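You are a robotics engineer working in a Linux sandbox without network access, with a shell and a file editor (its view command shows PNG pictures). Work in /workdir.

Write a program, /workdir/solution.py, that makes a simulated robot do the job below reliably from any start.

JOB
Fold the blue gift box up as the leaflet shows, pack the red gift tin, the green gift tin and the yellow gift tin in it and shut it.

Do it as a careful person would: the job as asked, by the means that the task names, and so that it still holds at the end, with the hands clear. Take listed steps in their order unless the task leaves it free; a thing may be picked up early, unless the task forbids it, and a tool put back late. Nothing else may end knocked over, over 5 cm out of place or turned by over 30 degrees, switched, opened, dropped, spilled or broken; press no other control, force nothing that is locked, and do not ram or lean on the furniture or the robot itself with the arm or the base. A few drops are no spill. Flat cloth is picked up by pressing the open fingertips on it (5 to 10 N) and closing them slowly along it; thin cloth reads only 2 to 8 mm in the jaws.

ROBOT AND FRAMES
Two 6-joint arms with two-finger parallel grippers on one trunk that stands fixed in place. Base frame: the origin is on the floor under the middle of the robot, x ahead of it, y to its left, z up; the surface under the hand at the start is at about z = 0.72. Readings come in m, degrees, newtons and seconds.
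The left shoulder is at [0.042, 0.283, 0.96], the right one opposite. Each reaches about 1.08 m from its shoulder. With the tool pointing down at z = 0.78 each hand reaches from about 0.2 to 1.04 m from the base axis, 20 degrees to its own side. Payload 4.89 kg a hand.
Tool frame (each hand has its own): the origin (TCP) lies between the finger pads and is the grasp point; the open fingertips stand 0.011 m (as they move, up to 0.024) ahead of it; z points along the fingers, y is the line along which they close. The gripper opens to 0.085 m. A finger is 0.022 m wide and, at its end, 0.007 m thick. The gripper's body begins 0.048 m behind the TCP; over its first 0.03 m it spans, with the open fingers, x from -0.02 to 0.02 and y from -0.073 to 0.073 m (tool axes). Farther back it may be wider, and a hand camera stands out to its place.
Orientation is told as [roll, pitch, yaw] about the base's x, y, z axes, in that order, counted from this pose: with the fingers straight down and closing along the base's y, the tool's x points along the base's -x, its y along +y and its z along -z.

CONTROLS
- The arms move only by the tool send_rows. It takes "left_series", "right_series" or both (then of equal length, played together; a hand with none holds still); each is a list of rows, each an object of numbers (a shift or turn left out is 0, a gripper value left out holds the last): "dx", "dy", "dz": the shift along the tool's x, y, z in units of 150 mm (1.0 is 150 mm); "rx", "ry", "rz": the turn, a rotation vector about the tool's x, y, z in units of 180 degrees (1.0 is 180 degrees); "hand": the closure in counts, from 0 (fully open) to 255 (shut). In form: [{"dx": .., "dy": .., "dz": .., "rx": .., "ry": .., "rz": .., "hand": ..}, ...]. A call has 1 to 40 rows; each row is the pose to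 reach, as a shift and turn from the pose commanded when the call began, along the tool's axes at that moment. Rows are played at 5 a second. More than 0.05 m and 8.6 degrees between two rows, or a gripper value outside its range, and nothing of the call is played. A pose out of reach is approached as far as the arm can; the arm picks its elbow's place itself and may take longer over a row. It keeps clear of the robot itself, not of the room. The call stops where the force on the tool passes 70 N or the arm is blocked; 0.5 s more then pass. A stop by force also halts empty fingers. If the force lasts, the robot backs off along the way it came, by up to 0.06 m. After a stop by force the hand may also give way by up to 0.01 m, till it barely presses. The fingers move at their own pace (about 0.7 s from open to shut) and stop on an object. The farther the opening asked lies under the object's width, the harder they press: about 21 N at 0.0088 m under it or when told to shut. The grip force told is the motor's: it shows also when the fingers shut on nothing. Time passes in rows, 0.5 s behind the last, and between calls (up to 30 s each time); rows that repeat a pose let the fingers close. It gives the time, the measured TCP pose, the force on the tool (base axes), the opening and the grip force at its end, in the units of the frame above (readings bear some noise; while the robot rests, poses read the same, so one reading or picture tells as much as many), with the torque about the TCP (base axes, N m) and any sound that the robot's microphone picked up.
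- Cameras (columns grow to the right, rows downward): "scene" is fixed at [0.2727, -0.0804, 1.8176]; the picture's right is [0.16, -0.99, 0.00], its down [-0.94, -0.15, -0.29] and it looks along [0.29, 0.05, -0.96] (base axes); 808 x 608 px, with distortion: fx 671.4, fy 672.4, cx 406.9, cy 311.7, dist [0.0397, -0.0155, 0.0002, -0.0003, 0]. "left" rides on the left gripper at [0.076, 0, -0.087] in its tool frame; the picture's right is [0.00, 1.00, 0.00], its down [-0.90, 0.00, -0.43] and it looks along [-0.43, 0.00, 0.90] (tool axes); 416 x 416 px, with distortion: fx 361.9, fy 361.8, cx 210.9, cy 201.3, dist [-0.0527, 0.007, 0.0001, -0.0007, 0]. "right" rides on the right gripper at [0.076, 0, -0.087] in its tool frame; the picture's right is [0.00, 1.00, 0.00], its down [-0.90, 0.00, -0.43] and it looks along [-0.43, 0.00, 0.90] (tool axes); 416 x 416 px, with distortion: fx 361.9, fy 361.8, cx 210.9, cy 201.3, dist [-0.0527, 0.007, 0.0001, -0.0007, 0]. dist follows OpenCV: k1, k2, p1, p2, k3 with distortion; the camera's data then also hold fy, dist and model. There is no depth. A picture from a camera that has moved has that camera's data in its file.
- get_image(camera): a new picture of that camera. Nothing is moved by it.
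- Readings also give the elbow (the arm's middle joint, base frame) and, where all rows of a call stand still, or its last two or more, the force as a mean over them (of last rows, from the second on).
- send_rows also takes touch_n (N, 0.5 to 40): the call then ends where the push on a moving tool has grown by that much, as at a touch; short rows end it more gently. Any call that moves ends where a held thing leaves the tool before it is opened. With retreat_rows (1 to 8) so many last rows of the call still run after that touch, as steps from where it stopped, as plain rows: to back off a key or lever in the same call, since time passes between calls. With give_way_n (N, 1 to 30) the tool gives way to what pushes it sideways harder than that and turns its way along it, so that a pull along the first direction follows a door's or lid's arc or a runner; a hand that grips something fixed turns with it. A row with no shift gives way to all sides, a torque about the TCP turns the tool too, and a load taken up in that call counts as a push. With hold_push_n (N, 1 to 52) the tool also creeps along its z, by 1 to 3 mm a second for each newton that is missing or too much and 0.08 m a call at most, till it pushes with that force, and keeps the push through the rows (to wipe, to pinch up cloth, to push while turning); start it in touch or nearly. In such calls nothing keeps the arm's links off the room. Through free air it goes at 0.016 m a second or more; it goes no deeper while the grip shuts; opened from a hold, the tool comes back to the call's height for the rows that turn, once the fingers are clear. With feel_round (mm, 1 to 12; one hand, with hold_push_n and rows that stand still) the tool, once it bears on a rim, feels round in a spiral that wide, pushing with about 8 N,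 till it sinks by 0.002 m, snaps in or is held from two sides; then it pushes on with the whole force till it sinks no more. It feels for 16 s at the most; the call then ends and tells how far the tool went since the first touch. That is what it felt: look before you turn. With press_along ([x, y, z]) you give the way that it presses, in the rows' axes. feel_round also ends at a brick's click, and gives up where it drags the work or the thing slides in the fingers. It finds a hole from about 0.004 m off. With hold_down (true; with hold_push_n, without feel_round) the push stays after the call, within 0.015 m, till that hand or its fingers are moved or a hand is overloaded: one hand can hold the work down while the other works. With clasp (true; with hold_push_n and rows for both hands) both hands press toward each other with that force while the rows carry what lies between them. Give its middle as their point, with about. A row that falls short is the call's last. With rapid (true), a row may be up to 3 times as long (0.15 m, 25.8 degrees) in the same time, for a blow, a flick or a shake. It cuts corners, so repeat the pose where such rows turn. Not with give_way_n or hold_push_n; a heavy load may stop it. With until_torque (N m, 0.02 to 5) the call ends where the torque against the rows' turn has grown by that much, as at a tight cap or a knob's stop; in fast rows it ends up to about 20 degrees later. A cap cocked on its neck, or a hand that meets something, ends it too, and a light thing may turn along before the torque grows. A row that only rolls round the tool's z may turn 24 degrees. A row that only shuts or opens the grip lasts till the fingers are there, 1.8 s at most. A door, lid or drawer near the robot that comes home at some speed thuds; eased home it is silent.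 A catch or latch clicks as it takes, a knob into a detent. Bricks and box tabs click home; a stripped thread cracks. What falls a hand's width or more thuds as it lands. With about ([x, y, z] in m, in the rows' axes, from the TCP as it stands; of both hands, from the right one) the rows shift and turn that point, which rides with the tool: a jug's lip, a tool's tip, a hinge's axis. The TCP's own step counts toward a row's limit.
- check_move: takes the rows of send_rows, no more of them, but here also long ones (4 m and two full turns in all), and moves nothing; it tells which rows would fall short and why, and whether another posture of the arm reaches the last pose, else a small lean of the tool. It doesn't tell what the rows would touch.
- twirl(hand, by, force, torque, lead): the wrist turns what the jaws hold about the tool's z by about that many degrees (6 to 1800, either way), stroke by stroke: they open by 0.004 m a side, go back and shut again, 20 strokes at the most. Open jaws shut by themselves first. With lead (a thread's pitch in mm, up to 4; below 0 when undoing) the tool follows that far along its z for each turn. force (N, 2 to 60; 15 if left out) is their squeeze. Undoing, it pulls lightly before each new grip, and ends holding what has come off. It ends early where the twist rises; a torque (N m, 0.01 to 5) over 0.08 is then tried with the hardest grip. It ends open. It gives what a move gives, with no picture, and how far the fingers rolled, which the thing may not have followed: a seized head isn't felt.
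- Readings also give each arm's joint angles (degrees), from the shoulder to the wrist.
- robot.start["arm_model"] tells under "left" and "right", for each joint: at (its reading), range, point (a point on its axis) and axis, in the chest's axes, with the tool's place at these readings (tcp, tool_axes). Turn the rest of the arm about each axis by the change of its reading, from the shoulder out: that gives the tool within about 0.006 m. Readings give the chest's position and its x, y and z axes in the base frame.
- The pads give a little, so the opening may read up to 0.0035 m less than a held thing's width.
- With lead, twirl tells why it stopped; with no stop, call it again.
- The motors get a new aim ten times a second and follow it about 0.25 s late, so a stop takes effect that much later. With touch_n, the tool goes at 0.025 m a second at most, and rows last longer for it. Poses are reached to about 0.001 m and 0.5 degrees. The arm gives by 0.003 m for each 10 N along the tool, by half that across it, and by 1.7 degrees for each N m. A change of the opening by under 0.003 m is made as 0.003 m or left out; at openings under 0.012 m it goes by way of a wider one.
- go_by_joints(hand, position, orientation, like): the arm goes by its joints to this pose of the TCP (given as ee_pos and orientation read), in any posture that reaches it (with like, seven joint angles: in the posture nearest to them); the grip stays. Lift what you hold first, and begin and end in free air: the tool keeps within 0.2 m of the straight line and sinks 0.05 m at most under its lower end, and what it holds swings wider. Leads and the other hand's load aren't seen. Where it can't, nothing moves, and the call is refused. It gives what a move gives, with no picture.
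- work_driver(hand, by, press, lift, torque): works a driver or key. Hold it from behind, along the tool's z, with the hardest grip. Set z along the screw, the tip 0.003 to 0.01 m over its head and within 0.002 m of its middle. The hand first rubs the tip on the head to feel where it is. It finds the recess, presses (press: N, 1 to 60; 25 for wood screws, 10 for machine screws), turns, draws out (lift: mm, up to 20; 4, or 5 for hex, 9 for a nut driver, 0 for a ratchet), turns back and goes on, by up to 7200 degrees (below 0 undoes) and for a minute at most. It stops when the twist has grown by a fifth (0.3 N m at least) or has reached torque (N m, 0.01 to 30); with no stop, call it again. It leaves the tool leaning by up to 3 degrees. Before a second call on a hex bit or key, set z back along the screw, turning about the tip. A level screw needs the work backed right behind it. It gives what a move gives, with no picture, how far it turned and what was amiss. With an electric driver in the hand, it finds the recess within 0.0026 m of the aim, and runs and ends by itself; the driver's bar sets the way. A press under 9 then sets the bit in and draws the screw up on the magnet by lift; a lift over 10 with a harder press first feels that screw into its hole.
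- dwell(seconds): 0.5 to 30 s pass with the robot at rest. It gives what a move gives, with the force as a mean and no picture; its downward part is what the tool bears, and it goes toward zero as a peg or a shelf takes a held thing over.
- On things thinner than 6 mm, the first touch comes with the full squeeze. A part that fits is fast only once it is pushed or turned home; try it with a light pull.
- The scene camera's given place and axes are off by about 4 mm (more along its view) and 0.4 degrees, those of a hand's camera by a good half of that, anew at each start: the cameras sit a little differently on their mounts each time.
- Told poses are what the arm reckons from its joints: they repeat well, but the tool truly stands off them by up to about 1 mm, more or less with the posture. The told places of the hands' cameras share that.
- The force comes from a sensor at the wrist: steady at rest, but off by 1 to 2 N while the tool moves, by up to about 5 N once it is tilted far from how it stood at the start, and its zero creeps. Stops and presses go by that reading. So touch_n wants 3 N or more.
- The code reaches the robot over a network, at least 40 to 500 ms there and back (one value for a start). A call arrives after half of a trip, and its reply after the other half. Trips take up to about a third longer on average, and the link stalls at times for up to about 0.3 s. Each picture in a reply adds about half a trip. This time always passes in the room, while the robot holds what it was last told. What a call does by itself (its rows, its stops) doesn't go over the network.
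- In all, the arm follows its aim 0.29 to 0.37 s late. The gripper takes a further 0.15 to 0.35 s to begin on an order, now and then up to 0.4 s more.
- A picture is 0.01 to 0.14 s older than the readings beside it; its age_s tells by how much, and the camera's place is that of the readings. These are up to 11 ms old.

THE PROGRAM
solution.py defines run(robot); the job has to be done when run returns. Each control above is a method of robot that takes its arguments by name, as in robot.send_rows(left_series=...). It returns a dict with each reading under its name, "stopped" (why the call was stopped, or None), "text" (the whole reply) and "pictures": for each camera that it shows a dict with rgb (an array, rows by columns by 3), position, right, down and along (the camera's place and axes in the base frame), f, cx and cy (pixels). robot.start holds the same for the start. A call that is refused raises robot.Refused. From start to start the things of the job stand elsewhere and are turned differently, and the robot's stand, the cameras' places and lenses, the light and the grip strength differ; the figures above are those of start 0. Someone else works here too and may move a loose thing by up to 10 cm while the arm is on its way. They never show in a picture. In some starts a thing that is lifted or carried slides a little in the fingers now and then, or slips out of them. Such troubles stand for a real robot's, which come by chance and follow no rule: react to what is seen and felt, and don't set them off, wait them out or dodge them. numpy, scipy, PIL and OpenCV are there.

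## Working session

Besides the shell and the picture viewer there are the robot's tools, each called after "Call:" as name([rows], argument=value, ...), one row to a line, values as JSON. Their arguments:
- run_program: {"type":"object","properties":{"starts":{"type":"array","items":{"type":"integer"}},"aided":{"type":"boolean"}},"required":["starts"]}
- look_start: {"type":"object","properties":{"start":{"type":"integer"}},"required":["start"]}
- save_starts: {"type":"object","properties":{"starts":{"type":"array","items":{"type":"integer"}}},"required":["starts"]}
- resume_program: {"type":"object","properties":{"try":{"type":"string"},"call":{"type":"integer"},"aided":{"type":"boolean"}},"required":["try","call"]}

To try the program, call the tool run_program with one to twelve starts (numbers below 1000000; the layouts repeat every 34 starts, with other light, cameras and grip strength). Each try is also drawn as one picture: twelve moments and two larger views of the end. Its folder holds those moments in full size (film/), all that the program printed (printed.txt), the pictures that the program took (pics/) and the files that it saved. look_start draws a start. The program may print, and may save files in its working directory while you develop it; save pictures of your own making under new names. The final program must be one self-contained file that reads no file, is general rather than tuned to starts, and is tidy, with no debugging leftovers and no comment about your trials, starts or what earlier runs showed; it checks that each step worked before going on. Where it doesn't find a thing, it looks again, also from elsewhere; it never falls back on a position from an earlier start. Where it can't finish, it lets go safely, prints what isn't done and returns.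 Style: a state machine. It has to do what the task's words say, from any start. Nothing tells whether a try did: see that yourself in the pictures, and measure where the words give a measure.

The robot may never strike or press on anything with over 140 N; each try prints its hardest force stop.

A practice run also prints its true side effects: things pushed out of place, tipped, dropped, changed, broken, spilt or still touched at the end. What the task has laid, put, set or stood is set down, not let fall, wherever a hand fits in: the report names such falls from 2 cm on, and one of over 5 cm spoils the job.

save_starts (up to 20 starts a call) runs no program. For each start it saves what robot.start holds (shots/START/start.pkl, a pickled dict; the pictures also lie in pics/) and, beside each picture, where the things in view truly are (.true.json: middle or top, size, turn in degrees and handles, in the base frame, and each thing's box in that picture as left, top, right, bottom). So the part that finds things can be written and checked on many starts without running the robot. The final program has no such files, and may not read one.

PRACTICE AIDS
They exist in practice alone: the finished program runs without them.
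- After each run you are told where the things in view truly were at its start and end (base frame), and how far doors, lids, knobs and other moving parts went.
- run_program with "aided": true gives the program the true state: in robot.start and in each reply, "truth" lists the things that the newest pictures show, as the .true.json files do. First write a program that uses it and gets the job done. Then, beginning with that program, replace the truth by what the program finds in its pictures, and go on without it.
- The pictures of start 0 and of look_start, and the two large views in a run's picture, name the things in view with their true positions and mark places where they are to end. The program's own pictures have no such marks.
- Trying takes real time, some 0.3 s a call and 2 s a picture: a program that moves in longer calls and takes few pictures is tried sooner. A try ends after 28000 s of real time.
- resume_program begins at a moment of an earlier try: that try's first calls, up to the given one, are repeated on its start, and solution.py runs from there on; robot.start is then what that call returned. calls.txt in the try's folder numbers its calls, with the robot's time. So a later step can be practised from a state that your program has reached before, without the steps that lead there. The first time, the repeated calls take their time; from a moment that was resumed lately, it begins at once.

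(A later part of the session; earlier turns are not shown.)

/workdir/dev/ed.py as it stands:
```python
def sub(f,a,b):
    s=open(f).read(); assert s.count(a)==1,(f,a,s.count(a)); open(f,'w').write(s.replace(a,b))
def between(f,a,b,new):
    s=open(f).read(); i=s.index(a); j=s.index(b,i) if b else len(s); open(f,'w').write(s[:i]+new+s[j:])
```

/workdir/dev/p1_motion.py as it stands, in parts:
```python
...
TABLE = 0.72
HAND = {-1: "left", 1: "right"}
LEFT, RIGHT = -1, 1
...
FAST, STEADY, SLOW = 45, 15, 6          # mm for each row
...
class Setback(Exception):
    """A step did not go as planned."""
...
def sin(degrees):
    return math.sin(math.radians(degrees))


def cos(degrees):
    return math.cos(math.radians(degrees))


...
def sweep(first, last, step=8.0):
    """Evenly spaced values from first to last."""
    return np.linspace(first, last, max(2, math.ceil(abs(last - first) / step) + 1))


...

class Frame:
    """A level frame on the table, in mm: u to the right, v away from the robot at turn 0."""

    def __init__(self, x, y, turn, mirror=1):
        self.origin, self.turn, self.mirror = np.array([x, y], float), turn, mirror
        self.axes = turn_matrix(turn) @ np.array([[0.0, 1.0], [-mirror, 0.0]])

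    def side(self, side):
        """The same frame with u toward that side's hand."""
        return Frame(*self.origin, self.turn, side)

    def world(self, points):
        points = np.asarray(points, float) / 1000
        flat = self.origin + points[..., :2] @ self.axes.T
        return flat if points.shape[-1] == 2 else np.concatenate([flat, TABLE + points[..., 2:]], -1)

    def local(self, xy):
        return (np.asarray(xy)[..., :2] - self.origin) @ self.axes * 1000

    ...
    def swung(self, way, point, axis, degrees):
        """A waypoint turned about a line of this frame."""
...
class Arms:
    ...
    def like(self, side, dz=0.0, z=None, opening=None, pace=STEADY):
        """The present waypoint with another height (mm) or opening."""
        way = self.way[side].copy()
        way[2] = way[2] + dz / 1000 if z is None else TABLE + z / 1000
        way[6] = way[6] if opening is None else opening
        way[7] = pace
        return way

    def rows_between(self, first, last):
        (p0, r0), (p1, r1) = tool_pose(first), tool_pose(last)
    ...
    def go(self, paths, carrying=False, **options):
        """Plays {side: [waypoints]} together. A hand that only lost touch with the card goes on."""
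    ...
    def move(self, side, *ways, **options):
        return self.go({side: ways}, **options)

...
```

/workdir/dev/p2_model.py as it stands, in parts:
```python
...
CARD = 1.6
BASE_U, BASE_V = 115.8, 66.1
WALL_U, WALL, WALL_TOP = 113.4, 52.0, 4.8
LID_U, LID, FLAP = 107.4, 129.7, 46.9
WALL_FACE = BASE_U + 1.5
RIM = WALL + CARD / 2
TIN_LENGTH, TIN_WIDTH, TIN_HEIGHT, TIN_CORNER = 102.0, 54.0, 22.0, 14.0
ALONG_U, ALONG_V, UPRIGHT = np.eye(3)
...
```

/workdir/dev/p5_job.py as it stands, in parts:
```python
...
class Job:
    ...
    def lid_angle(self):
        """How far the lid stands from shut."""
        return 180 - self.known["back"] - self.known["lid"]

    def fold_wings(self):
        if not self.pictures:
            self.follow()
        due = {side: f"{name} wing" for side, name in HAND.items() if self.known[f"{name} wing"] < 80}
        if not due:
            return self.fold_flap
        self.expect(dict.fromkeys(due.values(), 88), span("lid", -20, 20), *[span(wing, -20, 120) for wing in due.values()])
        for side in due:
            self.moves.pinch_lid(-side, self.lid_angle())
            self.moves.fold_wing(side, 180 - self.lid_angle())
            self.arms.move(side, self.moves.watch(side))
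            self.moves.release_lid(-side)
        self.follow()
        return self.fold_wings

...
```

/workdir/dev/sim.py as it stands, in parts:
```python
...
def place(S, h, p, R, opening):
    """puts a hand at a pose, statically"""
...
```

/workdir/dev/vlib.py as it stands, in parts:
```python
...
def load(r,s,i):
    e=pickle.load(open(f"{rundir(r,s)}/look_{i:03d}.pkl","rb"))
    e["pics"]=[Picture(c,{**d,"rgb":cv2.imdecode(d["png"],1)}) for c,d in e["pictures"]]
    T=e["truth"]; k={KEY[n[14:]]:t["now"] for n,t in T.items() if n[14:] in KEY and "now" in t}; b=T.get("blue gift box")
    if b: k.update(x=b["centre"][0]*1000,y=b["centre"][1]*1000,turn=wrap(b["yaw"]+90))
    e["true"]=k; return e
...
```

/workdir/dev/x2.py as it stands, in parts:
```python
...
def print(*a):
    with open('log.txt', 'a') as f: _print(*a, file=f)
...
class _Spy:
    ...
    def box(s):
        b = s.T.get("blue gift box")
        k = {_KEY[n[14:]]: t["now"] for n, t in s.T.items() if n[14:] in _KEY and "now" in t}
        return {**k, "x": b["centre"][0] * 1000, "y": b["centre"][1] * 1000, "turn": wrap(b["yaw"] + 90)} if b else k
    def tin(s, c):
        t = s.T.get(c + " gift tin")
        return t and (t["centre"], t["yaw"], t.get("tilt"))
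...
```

```bash
cd /workdir/dev; awk 'length>120 {print FILENAME":"FNR": "length}' p*.py | tr '\n' ' '; cat > lint.py <<'EOF'
import ast,re,collections
src="".join(open(f"/workdir/dev/{f}").read() for f in ("p1_motion.py","p2_model.py","p3_fold.py","p4_eyes.py","p5_job.py"))
t=ast.parse(src); words=collections.Counter(re.findall(r"\w+",src))
for n in ast.walk(t):
    if isinstance(n,(ast.FunctionDef,ast.ClassDef)) and words[n.name]<2: print("unused def",n.name)
    if isinstance(n,ast.FunctionDef):
        loads={x.id for x in ast.walk(n) if isinstance(x,ast.Name) and isinstance(x.ctx,ast.Load)}
        for x in ast.walk(n):
            if isinstance(x,ast.Name) and isinstance(x.ctx,ast.Store) and x.id not in loads and x.id!="_": print("unused var",n.name,x.id)
        for a in n.args.args:
            if a.arg not in loads and a.arg!="self": print("unused arg",n.name,a.arg)
    if isinstance(n,ast.Attribute) and isinstance(n.ctx,ast.Store) and words[n.attr]<2: print("unused attr",n.attr)
for n in t.body:
    for x in ast.walk(n):
        if isinstance(n,ast.Assign) and isinstance(x,ast.Name) and isinstance(x.ctx,ast.Store) and words[x.id]<2: print("unused const",x.id)
        if isinstance(x,ast.alias) and words[x.asname or x.name]<2: print("unused import",x.name)
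print([ (i+1,len(l)) for i,l in enumerate(src.splitlines()) if len(l)>120])
EOF
python3 lint.py; sed -n 1,200p t8.py | head -60; cat t9.py
```

```text
p3_fold.py:47: 131 p3_fold.py:52: 124 p3_fold.py:67: 121 p3_fold.py:90: 184 p3_fold.py:91: 152 p3_fold.py:103: 139 p3_fold.py:105: 150 p3_fold.py:147: 131 p3_fold.py:148: 130 p3_fold.py:149: 121 p3_fold.py:157: 165 p3_fold.py:162: 132 p3_fold.py:170: 122 p3_fold.py:171: 126 p3_fold.py:194: 134 p3_fold.py:201: 141 p3_fold.py:210: 122 p3_fold.py:221: 124 p3_fold.py:233: 150 p3_fold.py:234: 132 p3_fold.py:239: 121 p3_fold.py:241: 141 p3_fold.py:250: 122 p3_fold.py:278: 152 p3_fold.py:282: 148 p4_eyes.py:48: 126 p4_eyes.py:93: 123 p4_eyes.py:119: 121 p4_eyes.py:129: 126 p4_eyes.py:152: 126 p5_job.py:47: 136 p5_job.py:112: 123 p5_job.py:163: 130 p5_job.py:167: 123 p5_job.py:192: 130 p5_job.py:246: 129 p5_job.py:362: 125 p5_job.py:394: 124 unused var flap_grip lean
[(362, 131), (367, 124), (382, 121), (405, 184), (406, 152), (418, 139), (420, 150), (462, 131), (463, 130), (464, 121), (472, 165), (477, 132), (485, 122), (486, 126), (509, 134), (516, 141), (525, 122), (536, 124), (548, 150), (549, 132), (554, 121), (556, 141), (565, 122), (593, 152), (597, 148), (698, 126), (743, 123), (769, 121), (779, 126), (802, 126), (980, 136), (1045, 123), (1096, 130), (1100, 123), (1125, 130), (1179, 129), (1295, 125), (1327, 124)]
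"""Job logic in the stand-in, vision faked from truth. usage: t8.py start [stop_state]"""
import sys, time, pickle, json
import sim, cam
exec("".join(open(f).read() for f in ("p1_motion.py","p2_model.py","p3_fold.py","p4_eyes.py","p5_job.py")))
KEY={"front":"fw","back":"bw","lid":"lid","flap":"tf"}
for s_,n_ in (("left","l"),("right","r")):
    KEY.update({f"{s_} front ear":n_+"fe",f"{s_} back ear":n_+"be",f"{s_} wing":n_+"lw",f"{s_} outer":n_+"ow",f"{s_} top":n_+"wt",f"{s_} inner":n_+"iw"})
st=int(sys.argv[1]); stop=sys.argv[2] if len(sys.argv)>2 else None
T=cam.truth(st); start=cam.start(st); realPicture=Picture
pics0=[Picture(c,start["pictures"][c]) for c in CAMERAS]
edge=find_edge(pics0[0],{},Frame(0.55,0,0),220); e=round(edge.origin[0]/0.05)*0.05
b=T["blue gift box"]; tins={c:(*T[c+" gift tin"]["centre"][:2],T[c+" gift tin"]["yaw"]) for c in PLACES}
print("edge",e,"box",b["centre"],b["yaw"]+90,tins)
S=sim.Sim(e,b["centre"][:2],b["yaw"],tins,mu=float(sys.argv[3]) if len(sys.argv)>3 else 0.37)
for h in ("left","right"):
    S.cmd[h]=(np.array(start[h+"_ee_pos"]),sim.DOWN.copy()); S.aim(h,*S.cmd[h])
S.advance(1.5); S.start=S.reply(); S.start["pictures"]=start["pictures"]
def true_known():
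    t=S.truth()[0]; A=S.angles()
    return {"base":0.0,"x":t["centre"][0]*1000,"y":t["centre"][1]*1000,"turn":wrap(t["yaw"]+90),**{k:float(A[v]) for k,v in KEY.items()}}
class J(Job):
    def look(self,pose=None,cameras=CAMERAS):
        if pose:
            self.arms.go({side:[pose(side)]*2 for side in HAND})
        self.pictures=pics0; return pics0
    def survey(self):
        self.moves.table=Frame(e,0,0); self.look(self.viewpoints()[0]); self.believe(true_known()); return self.clear_tins
    def follow(self):
        self.look(self.moves.watch); self.believe(true_known()); S.report("follow")
    def sight_tin(self,colour,worst=2.5):
        t=next(t for t in S.truth() if t["name"].startswith(colour)); return Frame(*t["centre"][:2],wrap(t["yaw"],180))
    def calibrate(self):
        for u,v,spin in ((210,80,85),(160,190,160)):
            self.look(lambda side:self.moves.box.side(side).at(u,v,240,spin,pace=FAST))
        self.calibrated=True; self.follow(); return self.raise_back
def lid_by_print(p,k): return true_known()["lid"]+1
job=J(S); state=job.survey; t0=time.time(); n=0
while state and n<40:
    n+=1
    if state.__name__==stop: break
    print(">>",state.__name__,f"{S.d.time:.0f}s")
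    try: state=state()
    except (Setback,S.Refused) as t: print("   TROUBLE",t); S.report("trouble"); job.back_off()
    if S.touch: S.report("")
print("end",S.truth()[0],[(t["name"],np.round(job.moves.box.local(t["centre"]))) for t in S.truth()[-3:]],time.time()-t0)
import cam, sys, os, json
os.makedirs("/tmp/t9",exist_ok=True); st=int(sys.argv[1]); s=cam.start(st); T=list(cam.truth(st).values()); os.chdir("/tmp/t9")
exec(open("/workdir/solution.py").read())
class R:
    class Refused(Exception): pass
    start={**s,"truth":T}; t=0
    def send_rows(s_,**k): s_.t+=4; return {**s_.start,"text":"","stopped":None,"time":s_.t,"left_width":.054,"right_width":.054}
    def get_image(s_,camera): return {**s_.start,"time":s_.t}
TIME_LIMIT=60
run(R())
```

```bash
cd /workdir/dev; mkdir -p old/v36; cp p?_*.py old/v36/; cat > p3_fold.py <<'EOF'


# ---------------------------------------------------------------- the strokes
# Paths are given in the box's frame, seen from the working hand: u points to that hand's side.
# A crease springs back by about half, so each one is folded far past the angle that it is to keep.

CLEAR = 260                 # height (mm) at which a hand passes over the standing lid
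INWARD, OUTWARD = -90, 90   # spins with the camera toward and away from the other hand
GRIP = TIN_WIDTH - 10       # opening asked on a tin
CARRY = 40                  # height of the fingertips at which a held tin passes over the others
OVER_WALL = 76              # the same for the box's walls


def tip_height(lean):
    """Height of the fingertips' middle when their lowest edge lies on the card."""
    return CARD + 11 * abs(sin(lean))


def push_point(hinge, toward, angle, reach, stand_off):
    """(along, z) of a point that lies behind a panel which has turned by angle about its hinge."""
    return (hinge + toward * (reach * cos(angle) + stand_off * sin(angle)),
            CARD / 2 + reach * sin(angle) - stand_off * cos(angle))


def sweep_point(root, inward, angle, reach, lift):
    """Where the shut fingertips lie behind a tab that has turned inward by angle about an upright crease."""
    along, normal = cos(angle) * ALONG_U + sin(angle) * inward, cos(angle) * inward - sin(angle) * ALONG_U
    return root + reach * along - (11 * abs(cos(angle)) + 6 * abs(sin(angle))) * normal + lift * UPRIGHT


class Moves:
    """The strokes of the job, for the box and the table's edge as they were last seen."""

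    def __init__(self, arms):
        self.arms, self.box, self.table = arms, None, None

    def edge_v(self, side, u):
        """Where the table's edge passes under the box at this u."""
        return -self.table.local(self.box.side(side).world((u, 0)))[1] / cos(self.box.turn - self.table.turn)

    def watch(self, side):
        """Where a hand waits, with the whole box in its camera's view."""
        square = Frame(*self.box.origin, self.table.turn)
        return square.side(side).at(195, -60, 285, lean=(16, -11), pace=FAST)

    def overlook(self, side, u, v, spin):
        """A pose high over the table."""
        return self.table.side(side).at(u, v, 330, spin, (10, -4), pace=FAST)

    def hold(self, side, u=52, v=3, lean=(22, -7), spin=OUTWARD, opening=0.0):
        """Presses the box onto the table with the fingertips."""
        def over(height, pace, out=0):
            z = tip_height(lean[0] if spin else lean[1]) + height
            return self.box.side(side).at(u + out, v, z, spin, lean, opening, pace)

        self.arms.move(side, over(100, FAST, 30), over(65, 30, 5), over(8, 20), over(-8, 5))

    def let_go(self, side):
        arms = self.arms
        arms.move(side, arms.like(side, dz=15, pace=SLOW), arms.like(side, z=100, pace=30), self.watch(side))

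    def slide(self, frames, reach):
        """Presses both hands on the card, that far to either side of the first frame, and takes it through the rest."""
        def on(frame, side, height, pace=STEADY):
            return frame.side(side).at(reach, 0, tip_height(22) + height, OUTWARD, (22, -7), pace=pace)

        first, last = frames[0], frames[-1]
        self.arms.go({side: [on(first, side, 100, FAST), on(first, side, 10, 25), on(first, side, -5, 5),
                             *[on(frame, side, -5) for frame in (*frames, last)],
                             on(last, side, 10, SLOW), on(last, side, 110, 30)] for side in HAND})

    # ---- the back and front walls and their ears

    def behind_lid(self, angle, pace=STEADY, more_u=0):
        """The left hand's pose behind the lid, which has risen by angle together with the back wall."""
        u, reach, stand_off, spin, *lean = (np.interp(angle, [40, 88, 125], column) for column in (
            [88, 88, 20], [120, 110, 95], [12, 10, 7], [-70, -20, 0], [75, 55, 25], [0, 28, 22]))
        v, z = push_point(BASE_V, 1, angle, reach, stand_off)
        return self.box.side(LEFT).at(u + more_u, v, z, spin, lean, pace=pace)

    def raise_back(self):
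        """Rocks the base over the table's edge so that the lid rises, gets a finger under it and stands it up."""
        arms, behind = self.arms, self.behind_lid
        edge = self.edge_v(RIGHT, 65)
        self.hold(RIGHT, 65, edge + 7, (30, 0), OUTWARD, 60)
        flat = arms.way[RIGHT]
        rock = [self.box.side(RIGHT).swung(flat, (0, edge, 0), ALONG_U, angle) for angle in sweep(0, 30, 4)]
        start = behind(34, 30, 100)
        arms.go({RIGHT: [flat, *rock], LEFT: [raised(start, 80, FAST), start]})
        arms.move(LEFT, behind(34, 25))
        arms.move(RIGHT, *rock[::-1])
        arms.move(LEFT, *map(behind, sweep(34, 92)), behind(92))
        arms.move(LEFT, *[behind(angle, 25) for angle in sweep(92, 34)], behind(34, 30, 170), self.watch(LEFT))
        self.let_go(RIGHT)

    def fold_back(self, wall_angle):
        """Overfolds the raised back wall so that it springs back to nearly upright."""
        def inside(v, z, lean, pace):
            return self.box.side(LEFT).at(0, v, z, 0, (20, lean), pace=pace)

        arms, behind = self.arms, self.behind_lid
        self.hold(RIGHT, 156, self.edge_v(RIGHT, 156) + 8, (52, 0), INWARD, 36)
        under = np.clip(wall_angle - 10, 22, 34)
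        arms.move(LEFT, behind(under, FAST, 170), behind(under, 30), *map(behind, sweep(under, 130)),
                  inside(36, 44, 15, STEADY), inside(34, 28, 0, 8), *[inside(34, 8, 0, 4)] * 2)
        arms.move(LEFT, inside(30, 28, 5, 10), *[behind(angle, 25) for angle in sweep(138, 72, 12)],
                  behind(72, 30, 170), self.watch(LEFT))
        self.let_go(RIGHT)

    def fold_front(self):
        """Lifts the overhanging front wall from below and overfolds it."""
        def tip(v, z, lean, pace=STEADY):
            return self.box.side(LEFT).at(65, v - 11 * cos(lean), z - 11 * sin(lean), 180, (10, -lean), pace=pace)

        def behind(angle, pace=8, reach=42):
            return tip(*push_point(-BASE_V, -1, angle, reach, CARD / 2), np.interp(angle, [70, 130], [33, 18]), pace)

        self.hold(RIGHT, 55, 12, (14, -16), 0)
        self.arms.move(LEFT, tip(-128, 90, 20, FAST), tip(-130, 0, 22, 25), tip(-118, -30, 26), tip(-106, -30, 27),
                       tip(-104, -12, 33, 7), *map(behind, sweep(0, 130, 12)),
                       tip(-18, 40, 8, SLOW), *[tip(-10, 13, 8, 4)] * 2)
        self.arms.move(LEFT, tip(-18, 40, 8, 10), *[behind(angle, STEADY) for angle in sweep(130, 75, 18)],
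                       behind(75, STEADY, 100), self.watch(LEFT))
        self.let_go(RIGHT)

    def fold_ear(self, side, toward, wall_angle):
        """Sweeps the ear of the front (toward = -1) or back (1) wall far in, so that it springs back to square."""
        up = np.array([0, toward * cos(wall_angle), sin(wall_angle)])
        inward = np.array([0, -toward * sin(wall_angle), cos(wall_angle)])
        root = np.array([WALL_U, toward * BASE_V, CARD / 2]) + 26 * up
        leans = (16, 5, 10) if toward < 0 else (0, 0, -22)

        def behind(angle, pace=12, reach=44, lift=0):
            return self.box.side(side).at(*sweep_point(root, inward, angle, reach, lift),
                                          lean=(42, np.interp(angle, [-20, 30, 120], leans)), pace=pace)

        if toward < 0:
            approach = [behind(-20, FAST, 80, 90), behind(-80, 30, 48, 45)]
        else:
            approach = [behind(0, FAST, 150, 80), behind(-45, 30, 110, 40), behind(-80, 25, 75)]
        self.arms.move(side, *approach, behind(-80, STEADY), *map(behind, sweep(-65, 152, 15)), behind(152))
        self.arms.move(side, *[behind(angle, 20) for angle in sweep(152, 65, 25)],
                       behind(50, 25, 65, 20), behind(25, 30, 130, 70))

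    # ---- the double side walls

    def crease_side(self, side):
        """Scoops up an overhanging side, takes its inner wall and bends the top of the wall with a twist."""
        arms, at = self.arms, self.box.side(side).at
        overhang = self.edge_v(side, 220) - 30

        def fork(outer, inner, v=-8.0, opening=0.0, reach=28, off=0.0, pace=8):
            u, z = np.sum([push_point(BASE_U, 1, outer, WALL, 0), push_point(0, 1, (outer + inner) / 2, WALL_TOP, 0),
                           push_point(0, 1, inner, reach, off), (0, -CARD)], 0)
            return at(u, v, z, lean=(90 - inner, 0), opening=opening, pace=pace)

        def scoop(u, z, pace=STEADY):
            return at(u - 20 * cos(56), overhang, z + 20 * sin(56), lean=(56, -8), opening=40, pace=pace)

        arms.move(side, scoop(260, 80, FAST), scoop(250, 5, 25), scoop(235, -7), scoop(203, -22), scoop(203, -5),
                  fork(25, 34, overhang, 40, off=-17), fork(34, 34, overhang, 40, off=-19),
                  fork(34, 34, opening=16, off=-7), *[fork(34, 34)] * 4)
        arms.move(side, *[fork(np.interp(inner, [34, 100], [34, 12]), inner) for inner in sweep(34, 128, 7.7)],
                  fork(12, 128))
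        arms.move(side, *[fork(outer, np.interp(outer, [12, 70], [128, 125])) for outer in sweep(12, 70, 10)],
                  fork(70, 125))
        arms.move(side, *[fork(outer, outer + 57) for outer in sweep(68, 36, 7.7)], *[fork(36, 93, opening=40)] * 3,
                  fork(36, 93, opening=40, reach=75, pace=STEADY))

    def press_ears(self, side):
        """Presses both ears of a side down, which stands the front and back walls upright and holds the box."""
        def over(u, z, opening, pace):
            return self.box.side(side).at(u, -2, z, OUTWARD, (14, 0), opening, pace)

        self.arms.move(side, over(135, 110, 52, FAST), over(123, 70, 52, 20), over(123, 54, 52, 8),
                       over(121, 45, 38, 4), over(106, 41, 32, 4), over(106, 34, 27, 4))

    def astride_wall(self, side, outer, inner, pace=SLOW):
        """The pose with one fingertip at each of these points (u, z)."""
        (u, z), (du, dz) = np.add(outer, inner) / 2, np.subtract(outer, inner)
        lean = math.degrees(math.atan2(-dz, du))
        return self.box.side(side).at(u, -4, z, lean=(lean, -4), opening=math.hypot(du, dz), pace=pace)

    def wall_grip(self, side, opening=0.0, pace=STEADY):
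        """The pose of a hand that grips a double wall from above."""
        return self.box.side(side).at(WALL_U, -4, 19, lean=(0, -4), opening=opening, pace=pace)

    def raise_side(self, side):
        """One finger stands the outer wall up while the other comes to lie over the inner wall."""
        def behind(angle, reach=38, pace=8):
            outer = push_point(BASE_U, 1, angle, reach, 1)
            return self.astride_wall(side, outer, np.add(outer, (-80 * cos(50), 80 * sin(50))), pace)

        self.arms.move(side, behind(50, 125, 25), behind(14, 85, STEADY), behind(15, 50),
                       *map(behind, sweep(35, 88, 12)),
                       *[self.astride_wall(side, (WALL_FACE, 37), inner) for inner in ((86, 86), (84, 68))])

    def roll_side(self, side):
        """The inner finger tucks the inner wall down over the ears, and the jaws close on the double wall."""
        astride = self.astride_wall
        self.arms.move(side, astride(side, (WALL_FACE, 35), (82, 45)), astride(side, (WALL_FACE, 28), (82, 28)),
                       astride(side, (WALL_FACE, 22), (94, 22), 4), astride(side, (WALL_FACE + 3, 20), (104, 20), 4))
        self.arms.move(side, *[self.wall_grip(side, pace=4)] * 4)

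    def drag(self, side, v):
        """The hand that grips a side wall draws the box that much farther from the robot."""
        self.box = Frame(*self.box.world((0, v)), self.box.turn)
        self.arms.move(side, self.wall_grip(side, pace=10))

    def lock_side(self, side):
        """Leans the hand till its palm bears on the top of the wall. The jaws bring the tabs over their slots, and as
        they open again the palm drives them home. Tells whether they clicked."""
        def astride(z, opening=0.0, pace=3, v=47, lean=-53):
            return self.box.side(side).at(WALL_U, v, z, lean=(0, lean), opening=opening, pace=pace)

        arms, heard = self.arms, self.arms.clicks
        arms.move(side, *[self.wall_grip(side, 15)] * 5, astride(23, 15, SLOW, 18, -30), astride(31, 15, SLOW))
        for depth in (2, -2, -5):
            arms.move(side, astride(20, 15, SLOW), *[astride(20)] * 5, astride(depth), astride(depth))
            arms.move(side, *[astride(depth, 14)] * 5, astride(depth - 2, 14))
            if arms.clicks > heard:
                break
        arms.move(side, *[arms.like(side, opening=20)] * 3, astride(31, 20, SLOW), astride(28, 20, STEADY, 5, -15))
        return arms.clicks > heard

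    def leave_wall(self, side):
        self.arms.move(side, self.arms.like(side, z=85, pace=20), self.watch(side))

    # ---- the lid

    def flap_grip(self, side, lid, fold=0.0, opening=0.0, reach=19, pace=10):
        """The pose of a hand that holds the tuck flap, with the lid that far from shut and the flap folded so far."""
        frame = self.box.side(side)
        upright = frame.at(40 + 0.2 * reach, BASE_V + 3, RIM + LID + reach, OUTWARD, (11, 0), opening, pace)
        folded = frame.swung(upright, (0, BASE_V + 3, RIM + LID), ALONG_U, fold)
        return frame.swung(folded, (0, BASE_V + 3, RIM), ALONG_U, 90 - lid)

    def pinch_lid(self, side, lid, fold=0.0):
        """Takes the standing lid by its tuck flap."""
        self.arms.move(side, self.flap_grip(side, lid, fold, 75, 80, FAST),
                       self.flap_grip(side, lid, fold, 75, pace=20), *[self.flap_grip(side, lid, fold)] * 5)

    def release_lid(self, side):
        arms = self.arms
        arms.move(side, *[arms.like(side, opening=50)] * 4, arms.like(side, z=CLEAR, opening=50, pace=25),
                  self.watch(side))

    def fold_wing(self, side, lid):
        """Sweeps a wing of the standing lid far in, so that it springs back to nearly square."""
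        root = np.array([LID_U, BASE_V - 125 * cos(lid), 125])

        def behind(angle, pace=10, reach=30, lift=0):
            return self.box.side(side).at(*sweep_point(root, -ALONG_V, angle, reach, lift),
                                          lean=(50, np.interp(angle, [30, 120], [0, -20])), pace=pace)

        self.arms.move(side, behind(0, FAST, 140, 30), behind(-25, 25, 80), behind(-40, STEADY, 36),
                       *map(behind, sweep(-20, 172, 15)), behind(172))
        self.arms.move(side, *[behind(angle, 20) for angle in sweep(172, 65, 25)],
                       behind(50, 25, 65, 10), behind(25, 30, 130, 30))

    def fold_flap(self, lid, fold):
        """The right hand, which holds the tuck flap, lays the lid back and overfolds the flap."""
        arms, grip = self.arms, self.flap_grip
        laying_back = [grip(RIGHT, angle, np.interp(angle, [lid, 168], [fold, 83])) for angle in sweep(lid, 168, 5)]
        arms.move(RIGHT, *laying_back, *[grip(RIGHT, 168, angle) for angle in (*sweep(85, 138, 7), 138)])
        arms.move(RIGHT, *[grip(RIGHT, 168, angle) for angle in sweep(138, 76, 7)],
                  *[grip(RIGHT, angle, 76) for angle in sweep(168, 112, 6)])
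        arms.move(RIGHT, *[grip(RIGHT, 112, 76, 30)] * 4, grip(RIGHT, 112, 76, 30, 70, STEADY))
        arms.move(RIGHT, arms.like(RIGHT, z=CLEAR, pace=30))

    def shut_lid(self):
        """The right hand lowers the lid and tucks its flap in behind the front wall; the left one backs the box."""
        arms = self.arms

        def on_lid(angle, reach=LID - 36, off=CARD):
            return np.array([BASE_V - reach * cos(angle) + off * sin(angle),
                             RIM + reach * sin(angle) + off * cos(angle)])

        def astride(rear, front, pace=SLOW):
            (v, z), (dv, dz) = (rear + front) / 2, rear - front
            lean = math.degrees(math.atan2(-dz, dv))
            return self.box.side(RIGHT).at(5, v, z, OUTWARD, (8, lean), math.hypot(dv, dz), pace)

        def lowering(angle, pace=10):
            rear = on_lid(angle) if angle <= 80 else on_lid(angle, LID) - (0, np.interp(angle, [80, 130], [35, 16]))
            lean = np.interp(angle, [30, 70], [8, 0])
            return astride(rear, rear - 84 * np.array([cos(lean), sin(lean)]), pace)

        def tucking(angle, fold, reach=27):
            on_flap = on_lid(angle, LID + reach * cos(fold) + CARD * sin(fold), CARD * cos(fold) - reach * sin(fold))
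            return astride(on_lid(angle), on_flap, 3)

        def pressing(angle):
            return astride(on_lid(angle), on_lid(angle) - 66 * np.array([cos(10), sin(10)]))

        def backing(u, gap, z, pace):
            return self.box.side(LEFT).at(u, BASE_V + 12 + gap, z, lean=(45, 4), pace=pace)

        arms.move(RIGHT, raised(lowering(142), 110, FAST), lowering(142, STEADY), *map(lowering, sweep(136, 60, 6)))
        arms.move(RIGHT, *map(lowering, sweep(60, 30, 5)))
        arms.move(LEFT, backing(230, 12, 130, FAST), backing(60, 20, 90, FAST), backing(-2, 15, 28, 20),
                  backing(-2, 1, 28, SLOW))
        arms.move(RIGHT, *[tucking(30, 72)] * 2, tucking(29, 85), tucking(28, 97), *[tucking(27, 108)] * 2)
        arms.move(RIGHT, tucking(22, 108), tucking(17, 106, 24), tucking(13, 101, 19), *[tucking(10, 96, 14)] * 2)
        arms.move(RIGHT, *[pressing(9)] * 3, *map(pressing, sweep(9, 0, 3)))
        arms.go({LEFT: [backing(-2, 15, 28, STEADY), backing(60, 20, 90, 25), self.watch(LEFT)],
                 RIGHT: [arms.like(RIGHT, dz=20), arms.like(RIGHT, z=100)]})

    def press_lid(self):
        def over(z, pace):
            return self.box.side(RIGHT).at(0, -48, z, pace=pace)

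        self.arms.move(RIGHT, over(95, 30), over(64, 10), *[over(46, 3)] * 2)
        self.arms.move(RIGHT, over(64, SLOW), over(110, 30), self.watch(RIGHT))

    # ---- the tins

    def spread(self, side):
        """Opens the jaws between two packed tins, which pushes them apart to make room for the third."""
        def between(z, opening, pace):
            return self.box.at(0, 4, z, lean=(0, -10), opening=opening, pace=pace)

        self.arms.move(side, between(100, 0, FAST), between(36, 0, 20))
        self.arms.move(side, between(12, 0, SLOW), touch_n=8)
        self.arms.move(side, *[between(12, opening, 8) for opening in sweep(14, 66, 7)],
                       *[between(12, 66, 8)] * 2, *[between(12, 50, 8)] * 2, between(100, 50, 20))

    @staticmethod
    def over_tin(frame, z, opening=GRIP, pace=STEADY):
        return frame.at(0, 0, z, lean=(0, -10), opening=opening, pace=pace)

    def in_box(self, tin):
        return np.all(np.abs(self.box.local(tin.origin)) < (BASE_U, BASE_V))

    def holds_tin(self, side):
        return abs(self.arms.opening(side) - TIN_WIDTH) < 4

    def take_tin(self, side, tin):
        arms, over = self.arms, self.over_tin
        opening, clear = (63, 84) if self.in_box(tin) else (74, 34)
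        arms.move(side, over(tin, 110, opening), over(tin, clear, opening, 25))
        arms.move(side, over(tin, 9, opening, SLOW), touch_n=8)
        arms.move(side, *[over(tin, 9)] * 4)
        if not self.holds_tin(side):
            raise Setback("the jaws missed the tin")

    def way_to_box(self, side, tin, place):
        """The way of a held tin round the standing lid and over a side wall, till it is above its place."""
        frame = self.box.side(side)

        def beside(u, v, z):
            return frame.at(u, v, z, lean=(0, -10), opening=GRIP, pace=25)

        way = [self.over_tin(tin, CARRY)]
        if self.in_box(tin):
            return way + [self.over_tin(place, CARRY)]
        u, v = frame.local(tin.origin)
        if u < 245 and v > 130:
            way.append(beside(245, 130, CARRY))
        return way + [beside(255, -30, CARRY), beside(210, -35, CARRY), beside(175, -35, OVER_WALL),
                      beside(frame.local(place.origin)[0], -35, OVER_WALL), self.over_tin(place, OVER_WALL)]

    def carry(self, side, way, place, floor):
        """Takes the held tin along a way and lowers it, by feel, till it is just above the floor at its place."""
        arms = self.arms
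        arms.move(side, arms.like(side, dz=9, pace=SLOW), *way, carrying=True)
        arms.move(side, self.over_tin(place, floor + 16, pace=SLOW), carrying=True, touch_n=7)

    def set_down(self, side, place, floor):
        arms, over = self.arms, self.over_tin
        arms.move(side, over(place, floor + 8, pace=4), carrying=True)
        arms.move(side, *[over(place, floor + 8, 61)] * 4, over(place, 30, 61, 8), over(place, 120, 61, 25))
EOF
python3 - <<'EOF'
from ed import *
sub('p1_motion.py','''class Frame:
''','''def raised(way, dz, pace):
    """A waypoint that many mm higher, with another pace."""
    return np.array([*way[:2], way[2] + dz / 1000, *way[3:7], pace])


class Frame:
''')
sub('p1_motion.py','''        way = self.way[side].copy()
        way[2] = way[2] + dz / 1000 if z is None else TABLE + z / 1000
        way[6] = way[6] if opening is None else opening
        way[7] = pace
        return way

    def rows_between(self, first, last):''','''        way = raised(self.way[side], dz, pace)
        way[2] = way[2] if z is None else TABLE + z / 1000
        way[6] = way[6] if opening is None else opening
        return way

    @staticmethod
    def rows_between(first, last):''')
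sub('p5_job.py','self.moves.fold_wing(side, 180 - self.lid_angle())','self.moves.fold_wing(side, self.lid_angle())')
EOF
cat > t10.py <<'EOF'
"""rows of each stroke, old against new"""
import pickle, numpy as np, sys
e=pickle.load(open("/workdir/runs/034_start116/look_016.pkl","rb"))
def rows(d):
    g={}; exec("".join(open(d+f).read() for f in ("p1_motion.py","p2_model.py","p3_fold.py")),g); out={}; old="old" in d
    F=g["Frame"]; tin=F(.8,-.2,30); pl=F(.6,-.04,2); tin2=F(.6,.03,5)
    S=dict(hold=(1,),let_go=(1,),slide=([F(.6,0,3),F(.55,0,0)],55),raise_back=(),fold_back=(36,),fold_front=(),fold_ear=(1,1,77),fold_ear_=(-1,-1,81),crease_side=(-1,),press_ears=(1,),raise_side=(1,),roll_side=(1,),drag=(1,60),lock_side=(-1,),leave_wall=(1,),
      pinch_lid=(1,93,3),release_lid=(1,),fold_wing=(1,87 if old else 93),fold_flap=(93,2),shut_lid=(),press_lid=(),spread=(1,),take_tin=(1,tin),take_tin_=(1,tin2),carry=(1,tin,pl),carry_=(1,tin2,pl),set_down=(1,pl,1.6))
    for n,a in S.items():
        L=[]
        class R:
            start=e["reply"]
            def send_rows(s,**kw): L.extend([list(r.values()) for k in sorted(kw) if "series" in k for r in kw[k]]); return {**e["reply"],"text":"","stopped":None,"right_width":.054}
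        m=g["Moves"](g["Arms"](R())); m.box=F(.53,.004,2); m.table=F(.505,0,.3)
        if "carry" in n: a=(1,m.way_to_box(*a),pl,1.6)
        getattr(m,n.rstrip("_"))(*a); out[n]=np.array(L)
    return out
A,B=rows("old/v36/"),rows("./")
print({n:(A[n].shape,B[n].shape) if A[n].shape!=B[n].shape else float(np.abs(A[n]-B[n]).max().round(5)) for n in A})
EOF
python3 t10.py
```

```text
{'hold': 0.0, 'let_go': 0.0, 'slide': 0.0, 'raise_back': 0.0, 'fold_back': 0.0, 'fold_front': 0.0, 'fold_ear': 0.0, 'fold_ear_': 0.0, 'crease_side': 0.0, 'press_ears': 0.0, 'raise_side': 0.0, 'roll_side': 0.0, 'drag': 0.0, 'lock_side': 0.0, 'leave_wall': 0.0, 'pinch_lid': 0.0, 'release_lid': 0.0, 'fold_wing': 0.0, 'fold_flap': 0.0, 'shut_lid': 0.00066, 'press_lid': 0.0, 'spread': 0.0, 'take_tin': 0.0, 'take_tin_': 0.0, 'carry': 0.0, 'carry_': 0.0, 'set_down': 0.0}
```

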